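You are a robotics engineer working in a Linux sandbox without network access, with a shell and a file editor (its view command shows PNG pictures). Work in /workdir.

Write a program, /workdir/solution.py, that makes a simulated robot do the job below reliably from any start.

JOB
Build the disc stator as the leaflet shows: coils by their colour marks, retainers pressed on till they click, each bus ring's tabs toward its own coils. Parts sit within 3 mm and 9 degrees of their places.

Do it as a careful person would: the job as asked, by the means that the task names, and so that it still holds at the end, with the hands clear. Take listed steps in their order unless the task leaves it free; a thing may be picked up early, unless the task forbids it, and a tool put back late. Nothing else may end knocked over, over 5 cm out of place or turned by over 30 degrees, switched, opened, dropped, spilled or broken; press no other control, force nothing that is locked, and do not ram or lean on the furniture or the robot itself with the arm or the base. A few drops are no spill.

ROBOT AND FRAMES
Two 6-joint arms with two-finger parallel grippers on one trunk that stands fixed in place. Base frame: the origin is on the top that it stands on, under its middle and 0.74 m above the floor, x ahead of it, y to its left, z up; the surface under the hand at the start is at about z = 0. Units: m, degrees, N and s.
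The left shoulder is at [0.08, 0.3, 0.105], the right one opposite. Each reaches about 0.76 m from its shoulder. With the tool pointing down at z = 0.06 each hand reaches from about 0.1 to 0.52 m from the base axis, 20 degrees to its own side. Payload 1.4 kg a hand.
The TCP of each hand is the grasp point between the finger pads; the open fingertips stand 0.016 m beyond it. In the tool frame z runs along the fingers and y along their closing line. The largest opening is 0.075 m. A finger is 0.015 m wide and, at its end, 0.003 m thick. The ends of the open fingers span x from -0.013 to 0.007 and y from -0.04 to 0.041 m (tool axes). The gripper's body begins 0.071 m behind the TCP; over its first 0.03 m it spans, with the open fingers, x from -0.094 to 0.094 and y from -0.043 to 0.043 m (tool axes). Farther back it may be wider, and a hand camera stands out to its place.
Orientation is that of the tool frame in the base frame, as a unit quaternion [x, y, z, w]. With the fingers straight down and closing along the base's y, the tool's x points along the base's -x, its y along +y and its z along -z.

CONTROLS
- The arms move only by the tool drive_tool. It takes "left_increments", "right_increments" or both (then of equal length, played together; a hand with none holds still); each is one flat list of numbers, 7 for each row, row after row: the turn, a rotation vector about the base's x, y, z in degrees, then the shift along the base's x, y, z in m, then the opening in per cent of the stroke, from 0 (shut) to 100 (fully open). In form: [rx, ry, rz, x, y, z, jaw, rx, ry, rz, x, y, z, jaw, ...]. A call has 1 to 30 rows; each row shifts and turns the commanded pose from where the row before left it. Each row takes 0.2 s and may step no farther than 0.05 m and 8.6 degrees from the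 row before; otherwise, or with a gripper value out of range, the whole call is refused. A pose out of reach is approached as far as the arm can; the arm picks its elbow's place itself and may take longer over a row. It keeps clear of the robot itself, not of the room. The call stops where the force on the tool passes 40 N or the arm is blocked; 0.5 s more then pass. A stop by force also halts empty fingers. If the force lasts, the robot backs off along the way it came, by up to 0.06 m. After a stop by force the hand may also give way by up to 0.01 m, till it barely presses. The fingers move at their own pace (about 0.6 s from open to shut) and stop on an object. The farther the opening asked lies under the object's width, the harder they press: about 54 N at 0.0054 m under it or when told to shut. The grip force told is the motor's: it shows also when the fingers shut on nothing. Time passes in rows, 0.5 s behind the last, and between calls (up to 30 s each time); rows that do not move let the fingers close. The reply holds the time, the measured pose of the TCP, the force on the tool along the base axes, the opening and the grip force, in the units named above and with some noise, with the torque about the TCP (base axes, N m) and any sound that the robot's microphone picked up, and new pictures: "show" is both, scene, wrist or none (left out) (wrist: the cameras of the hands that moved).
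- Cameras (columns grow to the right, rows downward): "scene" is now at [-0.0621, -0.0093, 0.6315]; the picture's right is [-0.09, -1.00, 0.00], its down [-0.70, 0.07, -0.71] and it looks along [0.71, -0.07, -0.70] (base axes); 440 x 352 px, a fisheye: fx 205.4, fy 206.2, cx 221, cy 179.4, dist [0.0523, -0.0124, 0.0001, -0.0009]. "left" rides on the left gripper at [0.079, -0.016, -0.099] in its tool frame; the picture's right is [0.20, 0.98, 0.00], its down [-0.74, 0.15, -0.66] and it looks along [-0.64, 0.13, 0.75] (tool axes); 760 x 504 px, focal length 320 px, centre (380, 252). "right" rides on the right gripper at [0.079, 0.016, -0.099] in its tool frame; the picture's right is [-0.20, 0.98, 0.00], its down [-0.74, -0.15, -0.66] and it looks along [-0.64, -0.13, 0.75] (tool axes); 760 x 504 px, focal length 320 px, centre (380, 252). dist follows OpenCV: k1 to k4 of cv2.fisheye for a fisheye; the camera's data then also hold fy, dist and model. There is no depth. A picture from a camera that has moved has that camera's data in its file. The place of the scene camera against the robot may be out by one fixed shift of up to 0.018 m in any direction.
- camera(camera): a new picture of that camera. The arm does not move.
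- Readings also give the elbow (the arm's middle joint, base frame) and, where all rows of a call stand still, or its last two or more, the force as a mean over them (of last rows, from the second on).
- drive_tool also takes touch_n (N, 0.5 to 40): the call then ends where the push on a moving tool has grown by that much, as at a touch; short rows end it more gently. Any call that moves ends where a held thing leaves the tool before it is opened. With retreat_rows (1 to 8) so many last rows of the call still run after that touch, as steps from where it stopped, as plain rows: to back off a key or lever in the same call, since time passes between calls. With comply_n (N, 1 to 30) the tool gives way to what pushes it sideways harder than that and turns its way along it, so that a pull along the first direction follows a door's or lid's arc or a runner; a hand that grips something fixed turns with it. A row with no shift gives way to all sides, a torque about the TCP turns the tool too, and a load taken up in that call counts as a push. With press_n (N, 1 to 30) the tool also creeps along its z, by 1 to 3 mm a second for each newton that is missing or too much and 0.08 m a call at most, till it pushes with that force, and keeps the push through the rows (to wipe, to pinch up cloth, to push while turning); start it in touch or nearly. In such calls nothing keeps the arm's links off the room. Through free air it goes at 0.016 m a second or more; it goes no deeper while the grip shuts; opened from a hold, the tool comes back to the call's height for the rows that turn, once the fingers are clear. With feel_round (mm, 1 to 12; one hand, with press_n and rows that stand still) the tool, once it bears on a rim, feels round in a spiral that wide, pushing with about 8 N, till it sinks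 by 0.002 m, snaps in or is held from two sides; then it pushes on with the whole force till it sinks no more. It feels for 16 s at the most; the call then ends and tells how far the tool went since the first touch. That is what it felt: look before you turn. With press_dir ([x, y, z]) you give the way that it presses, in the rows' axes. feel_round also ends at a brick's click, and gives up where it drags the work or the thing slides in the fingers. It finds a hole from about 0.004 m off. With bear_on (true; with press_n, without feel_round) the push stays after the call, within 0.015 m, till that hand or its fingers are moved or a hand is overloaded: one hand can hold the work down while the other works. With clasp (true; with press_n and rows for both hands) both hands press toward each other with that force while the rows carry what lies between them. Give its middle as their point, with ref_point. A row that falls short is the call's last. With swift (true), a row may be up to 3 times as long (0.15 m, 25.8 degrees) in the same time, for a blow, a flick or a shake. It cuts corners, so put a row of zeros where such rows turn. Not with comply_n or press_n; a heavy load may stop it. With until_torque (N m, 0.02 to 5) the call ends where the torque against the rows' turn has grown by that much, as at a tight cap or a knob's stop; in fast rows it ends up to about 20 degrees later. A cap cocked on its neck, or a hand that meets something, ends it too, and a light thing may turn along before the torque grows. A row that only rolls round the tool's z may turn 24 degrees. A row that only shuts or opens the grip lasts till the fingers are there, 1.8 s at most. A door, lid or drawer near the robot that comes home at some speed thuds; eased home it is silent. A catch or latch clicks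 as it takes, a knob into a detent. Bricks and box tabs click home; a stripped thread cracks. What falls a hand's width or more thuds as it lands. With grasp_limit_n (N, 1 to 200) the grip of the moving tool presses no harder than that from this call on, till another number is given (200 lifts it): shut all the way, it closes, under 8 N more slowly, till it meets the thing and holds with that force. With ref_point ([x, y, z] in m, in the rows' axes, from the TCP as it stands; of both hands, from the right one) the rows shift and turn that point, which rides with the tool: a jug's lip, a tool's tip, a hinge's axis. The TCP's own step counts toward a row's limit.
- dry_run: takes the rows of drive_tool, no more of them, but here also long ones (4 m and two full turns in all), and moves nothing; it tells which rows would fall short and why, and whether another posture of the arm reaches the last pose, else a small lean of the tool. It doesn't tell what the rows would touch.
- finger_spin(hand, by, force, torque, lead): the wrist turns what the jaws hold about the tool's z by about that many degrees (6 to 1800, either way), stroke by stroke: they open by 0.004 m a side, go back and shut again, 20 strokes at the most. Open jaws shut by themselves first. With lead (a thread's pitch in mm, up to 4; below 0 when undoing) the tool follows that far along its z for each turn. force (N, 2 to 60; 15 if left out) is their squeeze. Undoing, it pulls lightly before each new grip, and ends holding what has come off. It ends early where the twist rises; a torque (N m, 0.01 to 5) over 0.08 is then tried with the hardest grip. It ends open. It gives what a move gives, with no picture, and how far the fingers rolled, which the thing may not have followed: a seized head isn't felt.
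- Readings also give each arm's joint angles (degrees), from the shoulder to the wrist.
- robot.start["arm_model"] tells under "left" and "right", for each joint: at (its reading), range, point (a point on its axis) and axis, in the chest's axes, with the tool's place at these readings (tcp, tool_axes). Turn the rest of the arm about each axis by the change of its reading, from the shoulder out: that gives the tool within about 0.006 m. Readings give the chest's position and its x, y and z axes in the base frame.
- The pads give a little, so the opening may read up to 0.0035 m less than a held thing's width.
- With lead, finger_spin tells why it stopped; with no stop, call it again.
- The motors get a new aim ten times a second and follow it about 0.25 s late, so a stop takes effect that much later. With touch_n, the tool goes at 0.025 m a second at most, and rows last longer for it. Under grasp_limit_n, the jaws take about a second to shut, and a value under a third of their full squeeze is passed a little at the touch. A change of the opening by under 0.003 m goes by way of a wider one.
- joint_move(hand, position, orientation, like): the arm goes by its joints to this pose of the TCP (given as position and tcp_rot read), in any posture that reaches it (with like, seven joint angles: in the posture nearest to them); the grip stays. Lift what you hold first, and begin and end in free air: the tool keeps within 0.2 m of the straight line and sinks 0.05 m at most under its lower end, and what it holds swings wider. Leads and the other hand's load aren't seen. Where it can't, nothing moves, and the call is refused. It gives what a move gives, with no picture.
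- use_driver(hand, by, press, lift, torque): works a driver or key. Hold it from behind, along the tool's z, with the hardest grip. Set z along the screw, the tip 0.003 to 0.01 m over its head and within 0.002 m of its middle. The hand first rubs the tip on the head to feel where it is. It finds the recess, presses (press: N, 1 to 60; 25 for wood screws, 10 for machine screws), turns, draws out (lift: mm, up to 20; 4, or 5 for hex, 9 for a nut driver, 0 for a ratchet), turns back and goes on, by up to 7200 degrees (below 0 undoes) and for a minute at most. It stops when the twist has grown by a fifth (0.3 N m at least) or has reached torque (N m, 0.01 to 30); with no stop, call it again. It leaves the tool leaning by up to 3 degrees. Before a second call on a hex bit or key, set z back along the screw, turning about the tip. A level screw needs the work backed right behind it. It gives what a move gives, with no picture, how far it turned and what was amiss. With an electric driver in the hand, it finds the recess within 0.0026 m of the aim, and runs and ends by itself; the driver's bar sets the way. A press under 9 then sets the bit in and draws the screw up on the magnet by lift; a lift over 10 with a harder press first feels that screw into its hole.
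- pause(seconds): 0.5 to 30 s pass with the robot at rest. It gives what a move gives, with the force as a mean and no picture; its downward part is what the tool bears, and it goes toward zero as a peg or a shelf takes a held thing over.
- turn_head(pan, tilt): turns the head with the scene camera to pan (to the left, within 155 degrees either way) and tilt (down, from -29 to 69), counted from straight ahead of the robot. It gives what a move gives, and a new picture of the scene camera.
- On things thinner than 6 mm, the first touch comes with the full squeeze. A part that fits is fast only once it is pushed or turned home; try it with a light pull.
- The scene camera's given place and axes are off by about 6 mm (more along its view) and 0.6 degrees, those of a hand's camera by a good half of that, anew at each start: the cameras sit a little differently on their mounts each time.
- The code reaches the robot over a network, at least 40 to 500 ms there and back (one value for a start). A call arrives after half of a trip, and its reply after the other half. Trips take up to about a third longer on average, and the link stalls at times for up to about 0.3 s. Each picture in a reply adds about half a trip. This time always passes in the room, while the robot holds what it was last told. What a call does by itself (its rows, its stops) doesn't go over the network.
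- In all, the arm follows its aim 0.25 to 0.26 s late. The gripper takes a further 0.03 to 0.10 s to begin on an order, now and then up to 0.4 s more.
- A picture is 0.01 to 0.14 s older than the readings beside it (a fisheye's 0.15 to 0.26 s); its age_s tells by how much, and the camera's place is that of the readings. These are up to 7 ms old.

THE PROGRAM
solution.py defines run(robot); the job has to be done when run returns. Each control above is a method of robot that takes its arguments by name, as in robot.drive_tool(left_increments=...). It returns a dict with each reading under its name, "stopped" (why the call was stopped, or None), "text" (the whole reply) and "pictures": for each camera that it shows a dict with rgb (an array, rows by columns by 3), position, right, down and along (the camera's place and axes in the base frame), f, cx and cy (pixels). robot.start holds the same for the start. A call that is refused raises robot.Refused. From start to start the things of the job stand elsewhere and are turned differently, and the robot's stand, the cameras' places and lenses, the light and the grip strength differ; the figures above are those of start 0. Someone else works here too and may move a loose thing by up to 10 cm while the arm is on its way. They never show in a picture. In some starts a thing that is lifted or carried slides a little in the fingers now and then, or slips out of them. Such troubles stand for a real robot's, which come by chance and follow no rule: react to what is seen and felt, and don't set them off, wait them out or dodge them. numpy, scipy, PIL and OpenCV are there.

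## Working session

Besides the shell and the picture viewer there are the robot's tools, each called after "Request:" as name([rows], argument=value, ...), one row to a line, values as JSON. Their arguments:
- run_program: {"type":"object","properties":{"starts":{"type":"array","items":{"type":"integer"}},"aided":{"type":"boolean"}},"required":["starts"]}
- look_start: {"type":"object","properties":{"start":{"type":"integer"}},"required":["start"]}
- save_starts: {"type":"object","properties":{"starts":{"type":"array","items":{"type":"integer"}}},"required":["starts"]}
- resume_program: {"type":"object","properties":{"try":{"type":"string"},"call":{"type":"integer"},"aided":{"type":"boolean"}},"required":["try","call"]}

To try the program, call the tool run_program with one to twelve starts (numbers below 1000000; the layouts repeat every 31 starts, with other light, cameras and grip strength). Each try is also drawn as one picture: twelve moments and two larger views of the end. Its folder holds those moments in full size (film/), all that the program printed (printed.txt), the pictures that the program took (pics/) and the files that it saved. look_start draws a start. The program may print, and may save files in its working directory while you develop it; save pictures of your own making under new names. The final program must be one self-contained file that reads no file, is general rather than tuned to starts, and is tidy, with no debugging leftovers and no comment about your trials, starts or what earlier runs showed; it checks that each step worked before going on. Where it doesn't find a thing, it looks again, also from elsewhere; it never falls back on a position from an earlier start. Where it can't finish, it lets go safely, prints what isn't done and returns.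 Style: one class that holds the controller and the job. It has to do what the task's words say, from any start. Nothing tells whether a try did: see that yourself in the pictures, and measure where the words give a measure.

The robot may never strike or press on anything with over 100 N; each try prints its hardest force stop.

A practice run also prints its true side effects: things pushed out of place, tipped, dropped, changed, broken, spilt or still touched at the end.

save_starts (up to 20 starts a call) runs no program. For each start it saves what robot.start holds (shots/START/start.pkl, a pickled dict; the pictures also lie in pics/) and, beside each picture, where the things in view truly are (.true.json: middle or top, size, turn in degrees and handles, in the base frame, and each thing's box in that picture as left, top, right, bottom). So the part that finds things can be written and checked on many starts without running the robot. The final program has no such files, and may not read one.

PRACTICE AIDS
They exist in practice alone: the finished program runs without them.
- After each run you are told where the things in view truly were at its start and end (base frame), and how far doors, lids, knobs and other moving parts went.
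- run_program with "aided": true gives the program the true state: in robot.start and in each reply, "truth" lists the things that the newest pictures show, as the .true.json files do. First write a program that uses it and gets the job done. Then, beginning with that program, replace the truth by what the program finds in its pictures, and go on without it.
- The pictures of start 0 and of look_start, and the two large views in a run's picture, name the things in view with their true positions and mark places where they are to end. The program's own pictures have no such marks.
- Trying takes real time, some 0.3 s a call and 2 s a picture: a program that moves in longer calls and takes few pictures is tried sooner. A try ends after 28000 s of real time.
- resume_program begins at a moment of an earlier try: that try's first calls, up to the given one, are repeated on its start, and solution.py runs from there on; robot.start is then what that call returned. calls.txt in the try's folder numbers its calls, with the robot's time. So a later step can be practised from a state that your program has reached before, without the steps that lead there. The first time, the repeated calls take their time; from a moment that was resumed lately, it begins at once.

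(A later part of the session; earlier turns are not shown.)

View /workdir/view/a.png

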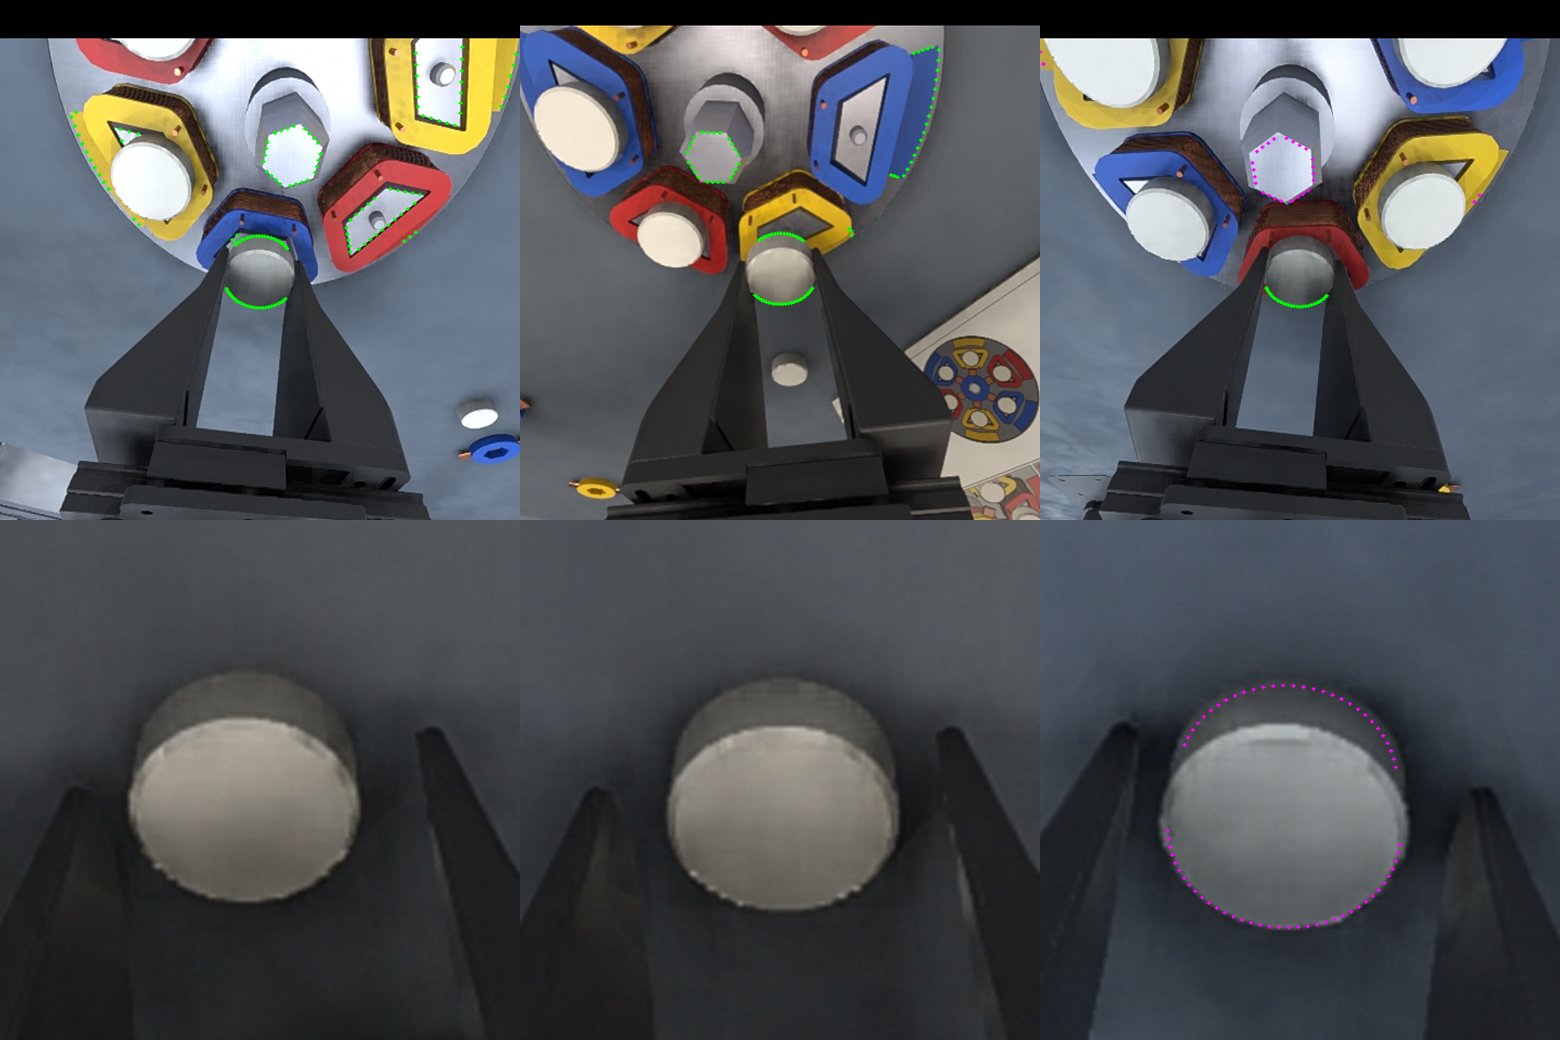

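```bash
cd /workdir; ls; wc -l src/*.py; cat src/build.sh; cat src/a_geometry.py
```

```text
dev
pics
runs
shots
solution.py
src
src_v1
start0
view
   251 src/a_geometry.py
   197 src/b_vision.py
   100 src/c_arm.py
  1119 src/core.py
   571 src/d_job.py
    71 src/debug.py
     6 src/exp_a.py
  2315 total
#!/bin/bash
cd /workdir/src
cat a_geometry.py b_vision.py c_arm.py d_job.py > core.py
if [ "$1" = final ]; then cp core.py ../solution.py; else cat core.py debug.py $1 > ../solution.py; fi
python3 -c "import ast;ast.parse(open('/workdir/solution.py').read())"
"""Builds the disc stator in the leaflet's order: six coils, six retainers, three bus rings.

Everything is located by fitting the edges of its shape to a hand-camera picture. The cameras are
calibrated on the fingers and the arms on the yoke, and each part is lined up with its seat in a
picture that shows both. Poses are 4x4 matrices in metres; shapes are drawn in millimetres.
"""
from contextlib import suppress
from itertools import product
from types import SimpleNamespace as Record

import cv2
import numpy as np
from scipy.optimize import least_squares
from scipy.spatial import ConvexHull
from scipy.spatial.transform import Rotation

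MM = 1e-3
RED, YELLOW, BLUE, WHITE, COPPER, DARK, TABLE, PLAIN = range(8)
COLOURS = ('red', 'yellow', 'blue', 'white')


# ---------------------------------------------------------------- poses

def frame(turn=None, place=(0, 0, 0)):
    pose = np.eye(4)
    if turn is not None:
        pose[:3, :3] = turn
    pose[:3, 3] = place
    return pose


def inverse(pose):
    return frame(pose[:3, :3].T, -pose[:3, :3].T @ pose[:3, 3])


def apply(pose, points):
    return points @ pose[:3, :3].T + pose[:3, 3]


def spin(vector):
    return cv2.Rodrigues(np.array(vector, float))[0]


def nudge(step):
    """The pose of a shift and a rotation vector."""
    return frame(spin(step[3:]), step[:3])


def offset(first, second):
    """The shift and rotation vector that lead from one pose to another, in the first one's axes."""
    change = inverse(first) @ second
    return np.r_[change[:3, 3], Rotation.from_matrix(change[:3, :3]).as_rotvec()]


def flat(x=0, y=0, z=0, yaw=0):
    return frame(spin([0, 0, np.radians(yaw)]), (x, y, z))


def raised(pose, height):
    return flat(z=height) @ pose


def bearing(vector):
    return np.degrees(np.arctan2(vector[1], vector[0]))


def levelled(pose):
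    return flat(*pose[:2, 3], yaw=bearing(pose[:2, 0]))


def apart(first, second):
    return np.linalg.norm(first[:2, 3] - second[:2, 3])


def pointing(heading, pitch=0, lean=0):
    """A tool with its fingers down, its camera looking along the heading."""
    turn = Rotation.from_euler('ZYX', [heading, -pitch, lean], degrees=True).as_matrix()
    return frame(turn @ np.diag([-1, 1, -1]))


def grid(step, *spans):
    """Shifts along x, y and z, up to the given spans either way."""
    axes = [np.arange(-(span // step), span // step + 1) * step for span in spans]
    return np.stack(np.meshgrid(*axes), -1).reshape(-1, 3)


# ---------------------------------------------------------------- shapes

def arc(radius, start, end, count):
    angles = np.radians(np.linspace(start, end, count))
    return np.c_[np.cos(angles), np.sin(angles)] * radius


def polygon(radius, sides):
    return arc(radius, 0, 360, sides + 1)[:-1]


def trapezoid(inner, outer, short, long):
    return np.array([[inner, -short], [outer, -long], [outer, long], [inner, short]])


def rounded(corners, width):
    """The outline that keeps the given distance from a convex polygon."""
    sides = np.roll(corners, -1, axis=0) - corners
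    outward = [bearing(side) - 90 for side in sides]
    return np.vstack([corner + arc(width, start, start + (end - start) % 360, 4)
                      for corner, start, end in zip(corners, np.roll(outward, 1), outward)])


def lifted(outline, height):
    return np.c_[outline, np.full(len(outline), height)] * MM


def solid(*corners):
    """A convex body, as its bounding planes."""
    return np.unique(ConvexHull(np.vstack(corners)).equations.round(6), axis=0)


def prism(outline, bottom, top):
    return solid(lifted(outline, bottom), lifted(outline, top))


def edges(corners, counts, shade, plane=(0, 0, 1), closed=True, sharp=1, facing=0, trim=0.12):
    """Samples of an outline. Each row holds a point, the directions along and out of the outline,
    the shade inside, whether that shade ends there, and whether it shows only on the near (1) or
    far (-1) side."""
    ends = np.roll(corners, -1, axis=0)[:len(corners) - (not closed)]
    rows = []
    for start, end, count in zip(corners, ends, np.broadcast_to(counts, len(ends))):
        along = (end - start) / np.linalg.norm(end - start)
        out = np.cross(along, plane) / np.linalg.norm(np.cross(along, plane))
        for share in np.linspace(trim, 1 - trim, count) if count > 1 else [0.5] * count:
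            rows.append(np.r_[start + share * (end - start), along, out, shade, sharp, facing])
    return np.array(rows)


def moved(pose, rows):
    turn = pose[:3, :3].T
    return np.c_[apply(pose, rows[:, :3]), rows[:, 3:6] @ turn, rows[:, 6:9] @ turn, rows[:, 9:]]


PIN_RADIUS, DISC_TOP, TOOTH_TOP, PIN_TOP, HUB_TOP, POST_TOP = 51.15, 10, 34.27, 41, 37, 67.2
COIL_SEAT = 12.1


def yoke_shape():
    """Tooth k lies at 60 k degrees, beside a mark of colour k modulo 3."""
    mark = np.vstack([arc(87.3, -17.97, 17.97, 17), arc(73.36, 17.97, -17.97, 15)])
    top, foot = trapezoid(44.25, 58.12, 10.2, 18.83), trapezoid(42.7, 59.5, 11.2, 20.5)
    tooth = np.vstack([lifted(foot, DISC_TOP), lifted(foot, 29), lifted(top, TOOTH_TOP)])
    pin = np.vstack([lifted(polygon(3.3, 8) + (PIN_RADIUS, 0), z) for z in (TOOTH_TOP, PIN_TOP)])
    post, tip = polygon(11.6, 6), lifted(polygon(8.77, 6), POST_TOP)
    rows = [edges(tip, 4, PLAIN, sharp=0, trim=0.2)]
    bodies = [prism(polygon(90, 24), 0, DISC_TOP - 1), prism(polygon(15.3, 12), DISC_TOP, HUB_TOP),
              solid(lifted(post, HUB_TOP), lifted(post, 60), tip)]
    for k in range(6):
        turn = flat(yaw=60 * k)
        rows += [moved(turn, edges(lifted(mark, DISC_TOP), [1] * 16 + [6] + [1] * 14 + [6], k % 3, trim=0.18)),
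                 moved(turn, edges(lifted(top, TOOTH_TOP), [5, 10, 5, 6], PLAIN, sharp=0))]
        bodies += [solid(apply(turn, tooth)), solid(apply(turn, pin))]
    return Record(edges=np.vstack(rows), bodies=bodies)


def leaflet_shape():
    """The board that leans back from its foot along the y axis."""
    face = np.array([[55, 210, 80], [0, 210, 0], [0, -210, 0], [55, -210, 80]]) * MM
    back = lifted(trapezoid(0, 193, 210, 210), 0), lifted(trapezoid(180, 193, 210, 210), 265)
    rows = edges(face, [6, 30, 6], WHITE, plane=(-80, 0, 55), closed=False, trim=0.04)
    return Record(edges=rows, bodies=[solid(*back)])


def finger_sections(width, side):
    """The four corners of one finger at each of its bends, from the tip up, in the tool's frame."""
    levels = [(16.03, 2.83, -5.91), (-10.95, 7.57, -27.15), (-46, 22.18, -58), (-70, 25, -80)]
    corners = np.array([[(6, thick, z), (6, 0, z), (far, 0, z), (far, thick, z)] for z, thick, far in levels])
    return (corners * MM + (0, width / 2, 0)) * (1, side, 1)


def finger_shape(width):
    rows, bodies = [], []
    for side in (-1, 1):
        sections = finger_sections(width, side)
        outer = edges(sections[:3, 0], [14, 20], DARK, (1, 0, 0), closed=False, trim=0.1)
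        inner = edges(np.array([sections[0, 1], sections[0, 2], sections[1, 2]]), [4, 20], DARK, (0, 1, 0),
                      closed=False, trim=0.18)
        outer[:, 6:9], inner[:, 6:9] = (0, side, 0), (0, -side, 0)
        rows += [outer, inner]
        bodies += [solid(*sections[:2]), solid(*sections[1:])]
    bodies.append(prism(trapezoid(-94, 10, 65, 65), -150, -70))
    return Record(edges=np.vstack(rows), bodies=bodies)


def gripper_points(width):
    """Points over the fingers, the gripper's body and the camera, for checks of clearance."""
    points = [np.array(list(product((-94, -45, 10), (-65, -30, 0, 30, 65), (-71, -160)))) * MM,
              np.array([(x, y, z) for x, z in ((62, -115), (96, -85), (112, -103)) for y in (-42, 0, 42)]) * MM]
    for side in (-1, 1):
        sections = finger_sections(width, side)
        for low, high, count in zip(sections, sections[1:], (8, 5, 3)):
            slices = np.linspace(low, high, count)
            points += [np.linspace(slices[:, a], slices[:, b], 6).reshape(-1, 3) for a, b in ((0, 3), (1, 2))]
    return np.vstack(points)


def grip(heading, width, centre=0, cost=0):
    """A way to hold a part: the tool's heading in the part's frame, and where the jaws meet it."""
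    return Record(heading=heading, width=width * MM, centre=centre * MM, cost=cost)


def coil_shape(colour):
    """The long side lies toward +x; the leads stand on the short side."""
    window = trapezoid(-8.55, 8.55, 11.3, 21.05)
    rim, counts = rounded(window, 7.97), [0, 0, 0, 9, 1, 1, 1, 18, 1, 1, 1, 9, 0, 0, 0, 10]
    rows = [edges(lifted(rim, 23.2), counts, colour, facing=-1, trim=0.05),
            edges(lifted(rim, 21.5), counts, colour, facing=1, trim=0.05),
            edges(lifted(rim, 0), counts, colour, facing=1, sharp=0, trim=0.05),
            edges(lifted(window[::-1], 23.2), [7, 14, 7, 8], colour, sharp=0)]
    leads = [prism(polygon(1.2, 4) + (-12.6, y), 23.2, 31) for y in (-10, 10)]
    return Record(name=f'{COLOURS[colour]} coil', shade=colour, edges=np.vstack(rows),
                  bodies=[prism(rim, 0, 23.2)] + leads, radius=30 * MM, tips=11 * MM, entry=TOOTH_TOP * MM, repeat=360,
                  grips=[grip(90, 33), grip(270, 33), grip(0, 58, 8.55, 6), grip(180, 58, 8.55, 6)])


def retainer_shape():
    rim = polygon(13.82, 72)
    rows = [edges(lifted(rim, 11.8), 1, WHITE, facing=-1, sharp=0.65),
            edges(lifted(rim, 0.15), 1, WHITE, facing=1, sharp=0.65)]
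    return Record(name='retainer', shade=WHITE, edges=np.vstack(rows), bodies=[prism(polygon(13.9, 24), 0.1, 11.9)],
                  radius=14 * MM, tips=4 * MM, entry=PIN_TOP * MM, repeat=15,
                  grips=[grip(heading, 28) for heading in range(0, 360, 15)])


def ring_shape(colour):
    """The tabs lie along x, at two corners of the hexagonal hole."""
    rim, tab = polygon(22, 60), trapezoid(23, 32.9, 5.92, 5.92)
    rows = [edges(lifted(rim, 7.9), 1, colour, facing=-1), edges(lifted(rim, 7.9), 1, colour, facing=1, sharp=0),
            edges(lifted(rim, 0), 1, colour, facing=1),
            edges(lifted(polygon(11.87, 6)[::-1], 7.9), 6, colour, sharp=0, trim=0.15)]
    rows += [edges(lifted(side * tab, 4.17), 5, COPPER, closed=False, trim=0.2) for side in (1, -1)]
    return Record(name=f'{COLOURS[colour]} bus ring', shade=colour, edges=np.vstack(rows),
                  bodies=[prism(polygon(22, 24), 0, 7.9), prism(np.vstack([tab, -tab]), 3.2, 4.17)],
                  radius=33 * MM, tips=1.5 * MM, entry=POST_TOP * MM, repeat=180,
                  grips=[grip(end + aside, 44, cost=abs(aside) / 10) for end in (0, 180) for aside in (0, 30, -30)])


YOKE, LEAFLET, RETAINER = yoke_shape(), leaflet_shape(), retainer_shape()
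COILS, RINGS = [coil_shape(colour) for colour in range(3)], [ring_shape(colour) for colour in range(3)]
LUMP = Record(name='unknown thing', shade=None, radius=30 * MM, bodies=[prism(polygon(30, 12), 0, 35)],
              edges=edges(lifted(polygon(30, 12), 35), 1, PLAIN))
COLUMN = Record(bodies=[prism(polygon(48, 12), 0, 450)])
```

```bash
cd /workdir; cat src/b_vision.py
```

```text
# ---------------------------------------------------------------- vision

def ramp(values, start, end):
    return np.clip((values - start) / (end - start), 0, 1)


def shades(rgb, table):
    """How much each pixel looks like each shade. The greys are judged against the bluish table."""
    red, green, blue = cv2.split(rgb + 2)
    top, low = np.maximum(np.maximum(red, green), blue), np.minimum(np.minimum(red, green), blue)
    hue = (green - blue) / np.maximum(red - blue, 1)
    light, warmth = green / float(table[1]), np.log(red / blue * float(table[2] / table[0]))
    ivory = np.maximum(ramp(light, 1.5, 2), ramp(warmth, 0.06, 0.16) * ramp(light, 0.35, 0.55))
    return [ramp(1 - np.maximum(green, blue) / red, 0.2, 0.6) * ramp(hue, 0.3, 0.15),
            ramp(1 - blue / np.minimum(red, green * 1.2), 0.25, 0.6) * ramp(hue, 0.45, 0.65),
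            ramp(1 - red / blue, 0.4, 0.68),
            ivory * ramp(1 - low / top, 0.4, 0.28),
            ramp(1 - blue / red, 0.15, 0.4) * ramp(hue, 0.1, 0.22) * ramp(hue, 0.65, 0.5),
            ramp(top / float(table.max()), 0.85, 0.45),
            ramp(np.abs(warmth), 0.13, 0.08) * ramp(light, 1.7, 1.4) * ramp(light, 0.3, 0.45),
            np.ones_like(red)]


def given_pose(picture):
    axes = np.c_[picture['right'], picture['down'], picture['along']]
    return frame(Rotation.from_matrix(axes).as_matrix(), picture['position'])


def make_view(picture, pose, table=None):
    """A picture with its camera's lens and pose."""
    rgb = picture['rgb'].astype(np.float32)
    view = Record(rgb=rgb, pose=pose, size=np.array(rgb.shape[1::-1]), dist=picture.get('dist'),
                  focal=np.array([picture['f'], picture.get('fy', picture['f'])]),
                  centre=np.array([picture['cx'], picture['cy']]) - 0.5)
    if table is None:
        pixels, shown = image_of(view, grid(0.01, 0.2, 0.45, 0) + (0.25, 0, 0))
        colours = sample(rgb, pixels[None, shown])[0] + 2
        bluest = np.argsort(colours[:, 0] / colours[:, 2])[len(colours) // 10:len(colours) // 2]
        table = np.median(colours[bluest], axis=0)
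    view.table, view.shades = table, shades(rgb, table)
    return view


def project(view, points):
    """The pixels of points in the camera's frame."""
    slopes = points[..., :2] / np.maximum(points[..., 2:], 1e-3)
    if view.dist is not None:
        radius = np.linalg.norm(slopes, axis=-1, keepdims=True) + 1e-9
        angle = np.arctan(radius)
        slopes = slopes * angle / radius * np.polyval([*view.dist[::-1], 1], angle ** 2)
    return slopes * view.focal + view.centre


def image_of(view, points):
    """The pixels of points in the base frame, and which of them lie in the picture."""
    local = apply(inverse(view.pose), points)
    pixels = project(view, local)
    return pixels, (local[:, 2] > 0.02) & (pixels > 4).all(1) & (pixels < view.size - 5).all(1)


def ground(view, pixel, height):
    """Where a pixel's ray meets a level plane."""
    slopes = (pixel - view.centre) / view.focal
    if view.dist is not None:
        slopes = cv2.fisheye.undistortPoints(slopes[None, None], np.eye(3), np.array(view.dist, float))[0, 0]
    ray = view.pose[:3, :3] @ np.r_[slopes, 1]
    return view.pose[:3, 3] + ray * (height - view.pose[2, 3]) / min(ray[2], -1e-3)


def sample(image, pixels):
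    pixels = pixels.astype(np.float32)
    return cv2.remap(image, pixels[..., 0], pixels[..., 1], cv2.INTER_LINEAR, borderMode=cv2.BORDER_REPLICATE)


def hidden(view, points, things, margin):
    """Which points lie behind any of the things, given as shape and pose and grown by the margin."""
    covered = np.zeros(len(points), bool)
    for shape, pose in things:
        local, eye = apply(inverse(pose), points), apply(inverse(pose), view.pose[:3, 3])
        for planes in shape.bodies:
            here, there = (place @ planes[:, :3].T + planes[:, 3] - margin for place in (local, eye))
            share = here / np.where(np.abs(here - there) < 1e-9, 1e-9, here - there)
            enters = np.where(here > 0, np.where(there <= 0, share, 2), 0).max(1)
            covered |= enters < np.where((here <= 0) & (there > 0), share, 1).min(1)
    return covered


def turned_to(view, rows):
    """The rays to edge samples, and which samples lie on the side of their shape where they show."""
    rays = rows[:, :3] - view.pose[:3, 3]
    rays /= np.linalg.norm(rays, axis=1, keepdims=True)
    return rays, (rows[:, 11] == 0) | (rows[:, 11] * (rays * rows[:, 6:9]).sum(1) < -0.05)


def visible(view, shape, pose, others):
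    rows = moved(pose, shape.edges)
    points, (rays, shown) = rows[:, :3], turned_to(view, rows)
    return (shown & image_of(view, points)[1] & ~hidden(view, points, [(shape, pose)], -0.3 * MM)
            & ~hidden(view, points - 12 * MM * rays, [(shape, pose)], 0.8 * MM)
            & ~hidden(view, points - 3 * MM * rays, others, MM))


def find_edges(view, rows, reach):
    """Seeks each edge sample (in the camera's frame) across its outline, up to so many pixels away.
    Gives the pixels, the outline's normals and which samples were found."""
    pixels = project(view, rows[:, :3])
    along, out = (project(view, rows[:, :3] + 1e-4 * way) - pixels for way in (rows[:, 3:6], rows[:, 6:9]))
    along /= np.linalg.norm(along, axis=1, keepdims=True) + 1e-12
    normals = along[:, ::-1] * (1, -1)
    normals *= np.where((normals * out).sum(1, keepdims=True) < 0, -1, 1)
    steps = np.arange(-reach - 2.5, reach + 2.6, 0.5)
    lines = pixels[:, None] + steps[:, None] * normals[:, None]
    rgb = sum(sample(view.rgb, lines + side * along[:, None]) for side in (-0.8, 0, 0.8)) / 3
    like = np.zeros(lines.shape[:2])
    for shade in np.unique(rows[:, 9]).astype(int):
        like[rows[:, 9] == shade] = sample(view.shades[shade], lines[rows[:, 9] == shade])
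    slope = np.linalg.norm(rgb[:, 2:] - rgb[:, :-2], axis=2)
    before, here, after = slope[:, 2:-4], slope[:, 3:-3], slope[:, 4:-2]
    belongs = like[:, :-8] - rows[:, 10:11] * like[:, 8:]
    peak = (here >= before) & (here > after) & (belongs > 0.3) & (here > 5)
    score = peak * np.sqrt(here) * belongs * np.exp(-0.5 * (steps[4:-4] / reach) ** 2)
    best = np.arange(len(rows)), score.argmax(1)
    bend = np.minimum(before[best] - 2 * here[best] + after[best], -1e-6)
    shift = steps[4:-4][best[1]] + 0.25 * (before[best] - after[best]) / bend
    return pixels + shift[:, None] * normals, normals, score[best] > 0


def fit(view, shape, pose, others, spread, reaches=(8, 5, 3, 2, 2)):
    """Fits a shape's edges to the picture, from a pose that may be off by the spread (mm and degrees).
    Gives the pose, its information matrix and how many of the visible edge samples agree."""
    first, back = pose, inverse(view.pose)
    prior = np.diag(np.r_[np.multiply(spread[:3], MM), np.radians(spread[3:])] ** -2)
    for reach in reaches:
        rows = shape.edges[visible(view, shape, pose, others) & ((shape.edges[:, 10] > 0) | (reach <= 3))]
        if len(rows) < 8:
            return Record(pose=first, information=np.zeros((6, 6)), count=0, share=0)
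        pixels, normals, found = find_edges(view, moved(back @ pose, rows), reach)
        points, pixels, normals = rows[found, :3], pixels[found], normals[found]
        scale = max(0.35, reach / 5)
        for _ in range(4):
            local = apply(back @ pose, points)
            errors = ((project(view, local) - pixels) * normals).sum(1)
            slopes = np.c_[normals, -(normals * local[:, :2]).sum(1) / local[:, 2]] * view.focal[0] / local[:, 2:]
            slopes = slopes @ (back @ pose)[:3, :3]
            jacobian = np.c_[slopes, np.cross(points, slopes)]
            weighted = jacobian.T / (1 + (errors / scale) ** 2) / (3 * scale) ** 2
            information = weighted @ jacobian
            pose = pose @ nudge(-np.linalg.solve(information + prior, weighted @ errors + prior @ offset(first, pose)))
    count = int((np.abs(errors) < 1).sum())
    return Record(pose=pose, information=information, count=count, share=count / len(rows))


def search(view, shape, poses, shifts, depth):
    """Moves each pose by the shift at which the shape's outline best divides its shades from their
    surroundings, judged so deep on either side. Gives the scores and poses, the best first."""
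    back, ranked = inverse(view.pose), []
    steps = (shifts @ back[:3, :3].T)[:, None]
    for pose in poses:
        rows = moved(pose, shape.edges)
        rows = moved(back, rows[turned_to(view, rows)[1] & (rows[:, 10] > 0)])
        rows = rows[np.linspace(0, len(rows) - 1, 48).astype(int)]
        score = np.zeros(len(shifts))
        for shade, side in product(np.unique(rows[:, 9]).astype(int), (1, -1)):
            points = (rows[:, :3] - side * depth * rows[:, 6:9])[rows[:, 9] == shade]
            score += side * sample(view.shades[shade], project(view, points + steps)).sum(1)
        ranked.append((score.max() / len(rows), frame(place=shifts[score.argmax()]) @ pose))
    return sorted(ranked, key=lambda entry: -entry[0])


def blobs(view, shade, others):
    """The places of patches of one shade that have about the size of a part and lie on the table."""
    mask = view.shades[shade] > 0.5
    if shade == WHITE:
        mask &= view.rgb[..., 1] > 1.5 * view.table[1]
    _, _, stats, centres = cv2.connectedComponentsWithStats(mask.astype(np.uint8))
    for (*_, wide, high, area), centre in zip(stats[1:], centres[1:]):
        place = ground(view, centre, 0.012)
        size = area * (np.linalg.norm(place - view.pose[:3, 3]) / view.focal[0] / MM) ** 2
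        likely = size < 7000 if shade != WHITE else size < 1500 and area > 0.4 * max(wide, high) ** 2
        if likely and area >= 8 and size > 200 and not hidden(view, place[None], others, 0)[0]:
            around = image_of(view, place + lifted(polygon(42, 24), 0))[0]
            if sample(view.shades[TABLE], around[None]).mean() > 0.35:
                yield flat(*place[:2])


def identify(view, shapes, guess, others):
    """Which of the shapes stands on the table about there, with its fit."""
    fits = []
    for shape in shapes:
        turns = [guess @ flat(yaw=yaw) for yaw in range(0, shape.repeat, 15)]
        for score, pose in search(view, shape, turns, grid(2 * MM, 15 * MM, 15 * MM, 0), 2 * MM)[:2]:
            if score > 0.25:
                fits.append((shape, fit(view, shape, pose, others, (10, 10, 2, 1, 1, 15))))
    fits = [(shape, found) for shape, found in fits if found.share > 0.65 and found.count > 0.25 * len(shape.edges)]
    return max(fits, key=lambda entry: entry[1].share, default=(None, None))
```

```bash
cd /workdir; cat src/c_arm.py
```

```text
# ---------------------------------------------------------------- arms

JOINTS = [0, 1, 3, 4, 5, 6]
STROKE = 0.075
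CRUISE, RADII = 0.11, (0.2, 0.38)       # the height and the distances from its base at which a hand travels
HOVER = 0.045                           # the fingertips' height from which a part is gripped
CARRY = 0.07                            # a part's height over the place where it is to be set down


def describe_arm(start, name):
    """An arm's model and state. Its bias and tip correct the model; eye is the camera in the tool's frame."""
    model, chest = start['arm_model'][name], np.array(start['chest position'])
    axes, points = np.array(model['axis'])[JOINTS], np.array(model['point'])[JOINTS] + chest
    limits = np.radians(model['range'])[JOINTS] + np.radians([2, -2])
    limits[2, 0] = np.radians(30)
    home = np.radians(model['at'])[JOINTS]
    return Record(name=name, axes=axes / np.linalg.norm(axes, axis=1, keepdims=True), points=points, home=home,
                  tool=frame(Rotation.from_matrix(np.transpose(model['tool_axes'])).as_matrix(), model['tcp'] + chest),
                  base=flat(*points[0, :2]), limits=limits, bias=np.zeros(6), tip=np.eye(4), eye=np.eye(4),
                  angles=home, width=STROKE, opening=STROKE, held=None)


def chain(arm, angles):
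    """The uncorrected model's tool pose, with the joints' axes and points."""
    pose, axes, points = np.eye(4), [], []
    for axis, point, angle in zip(arm.axes, arm.points, angles - arm.home):
        axes.append(pose[:3, :3] @ axis)
        points.append(apply(pose, point))
        turn = spin(axis * angle)
        pose = pose @ frame(turn, point - turn @ point)
    return pose @ arm.tool, np.array(axes), np.array(points)


def unchain(arm, goal, angles):
    """The angles near the given ones at which the uncorrected model has that pose, or None."""
    for _ in range(20):
        pose, axes, points = chain(arm, angles)
        turn = Rotation.from_matrix(goal[:3, :3] @ pose[:3, :3].T).as_rotvec()
        error = np.r_[goal[:3, 3] - pose[:3, 3], 0.2 * turn]
        if np.linalg.norm(error) < 1e-5:
            return angles
        jacobian = np.c_[np.cross(axes, pose[:3, 3] - points), 0.2 * axes].T
        step = np.linalg.solve(jacobian.T @ jacobian + 1e-6 * np.eye(6), jacobian.T @ error)
        angles = angles + step * min(1, 0.5 / np.abs(step).max())
    return None


def tool_pose(arm, angles=None):
    """Where the fingers truly are at these readings."""
    return chain(arm, (arm.angles if angles is None else angles) + arm.bias)[0] @ arm.tip


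def solve(arm, goal, near=None):
    """The readings at which the fingers truly have that pose, or None if it is out of reach."""
    if near is None:
        towards = bearing(apply(goal, np.array([-0.044, 0, -0.167])) - arm.base[:3, 3])
        near = np.radians([-towards, 35, 75, 65, 90, (bearing(-goal[:2, 0]) - towards + 180) % 360 - 180])
    angles = unchain(arm, goal @ inverse(arm.tip), near + arm.bias)
    return angles - arm.bias if angles is not None and leeway(arm, angles - arm.bias) > 0 else None


def leeway(arm, angles):
    """How many degrees the joint that is nearest to a limit has left."""
    return np.degrees(np.minimum(angles - arm.limits[:, 0], arm.limits[:, 1] - angles).min())


def ascent(arm, angles):
    """The postures that lead up, as steeply as the arm can, to where a hand travels."""
    pose, path = tool_pose(arm, angles), [angles]
    for _ in range(60):
        out = pose[:3, 3] * (1, 1, 0) - arm.base[:3, 3]
        radius = np.linalg.norm(out)
        steps = [(0, 0, 0.01)] * int(pose[2, 3] < CRUISE - 0.005)
        if radius < RADII[0] or radius > RADII[1] or steps:
            steps.append(out / radius * (0.01 if radius < RADII[0] else -0.01))
        for step in steps:
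            angles = solve(arm, frame(place=step) @ pose, path[-1])
            if angles is not None:
                pose = frame(place=step) @ pose
                path.append(angles)
                break
        else:
            break
    return path


def grip_pose(shape, way, pitch):
    """The tool in a part's frame, for one of its grips and a forward pitch of the fingers."""
    tool = pointing(way.heading, pitch)
    tip = apply(tool, np.array([[-5.9, 0, 16], [6, 0, 16], [np.interp(pitch, (-30, 0, 30), (-6, -1.5, 6)), 0, 16]]) * MM)
    return frame(tool[:3, :3], (way.centre - tip[2, 0], -tip[2, 1], shape.tips - tip[:2, 2].min()))


def clearance(points, things):
    """How far the points keep from the things, at the least."""
    gaps = [(apply(inverse(pose), points) @ planes[:, :3].T + planes[:, 3]).max(1).min()
            for shape, pose in things for planes in shape.bodies]
    return min(gaps, default=1)
```

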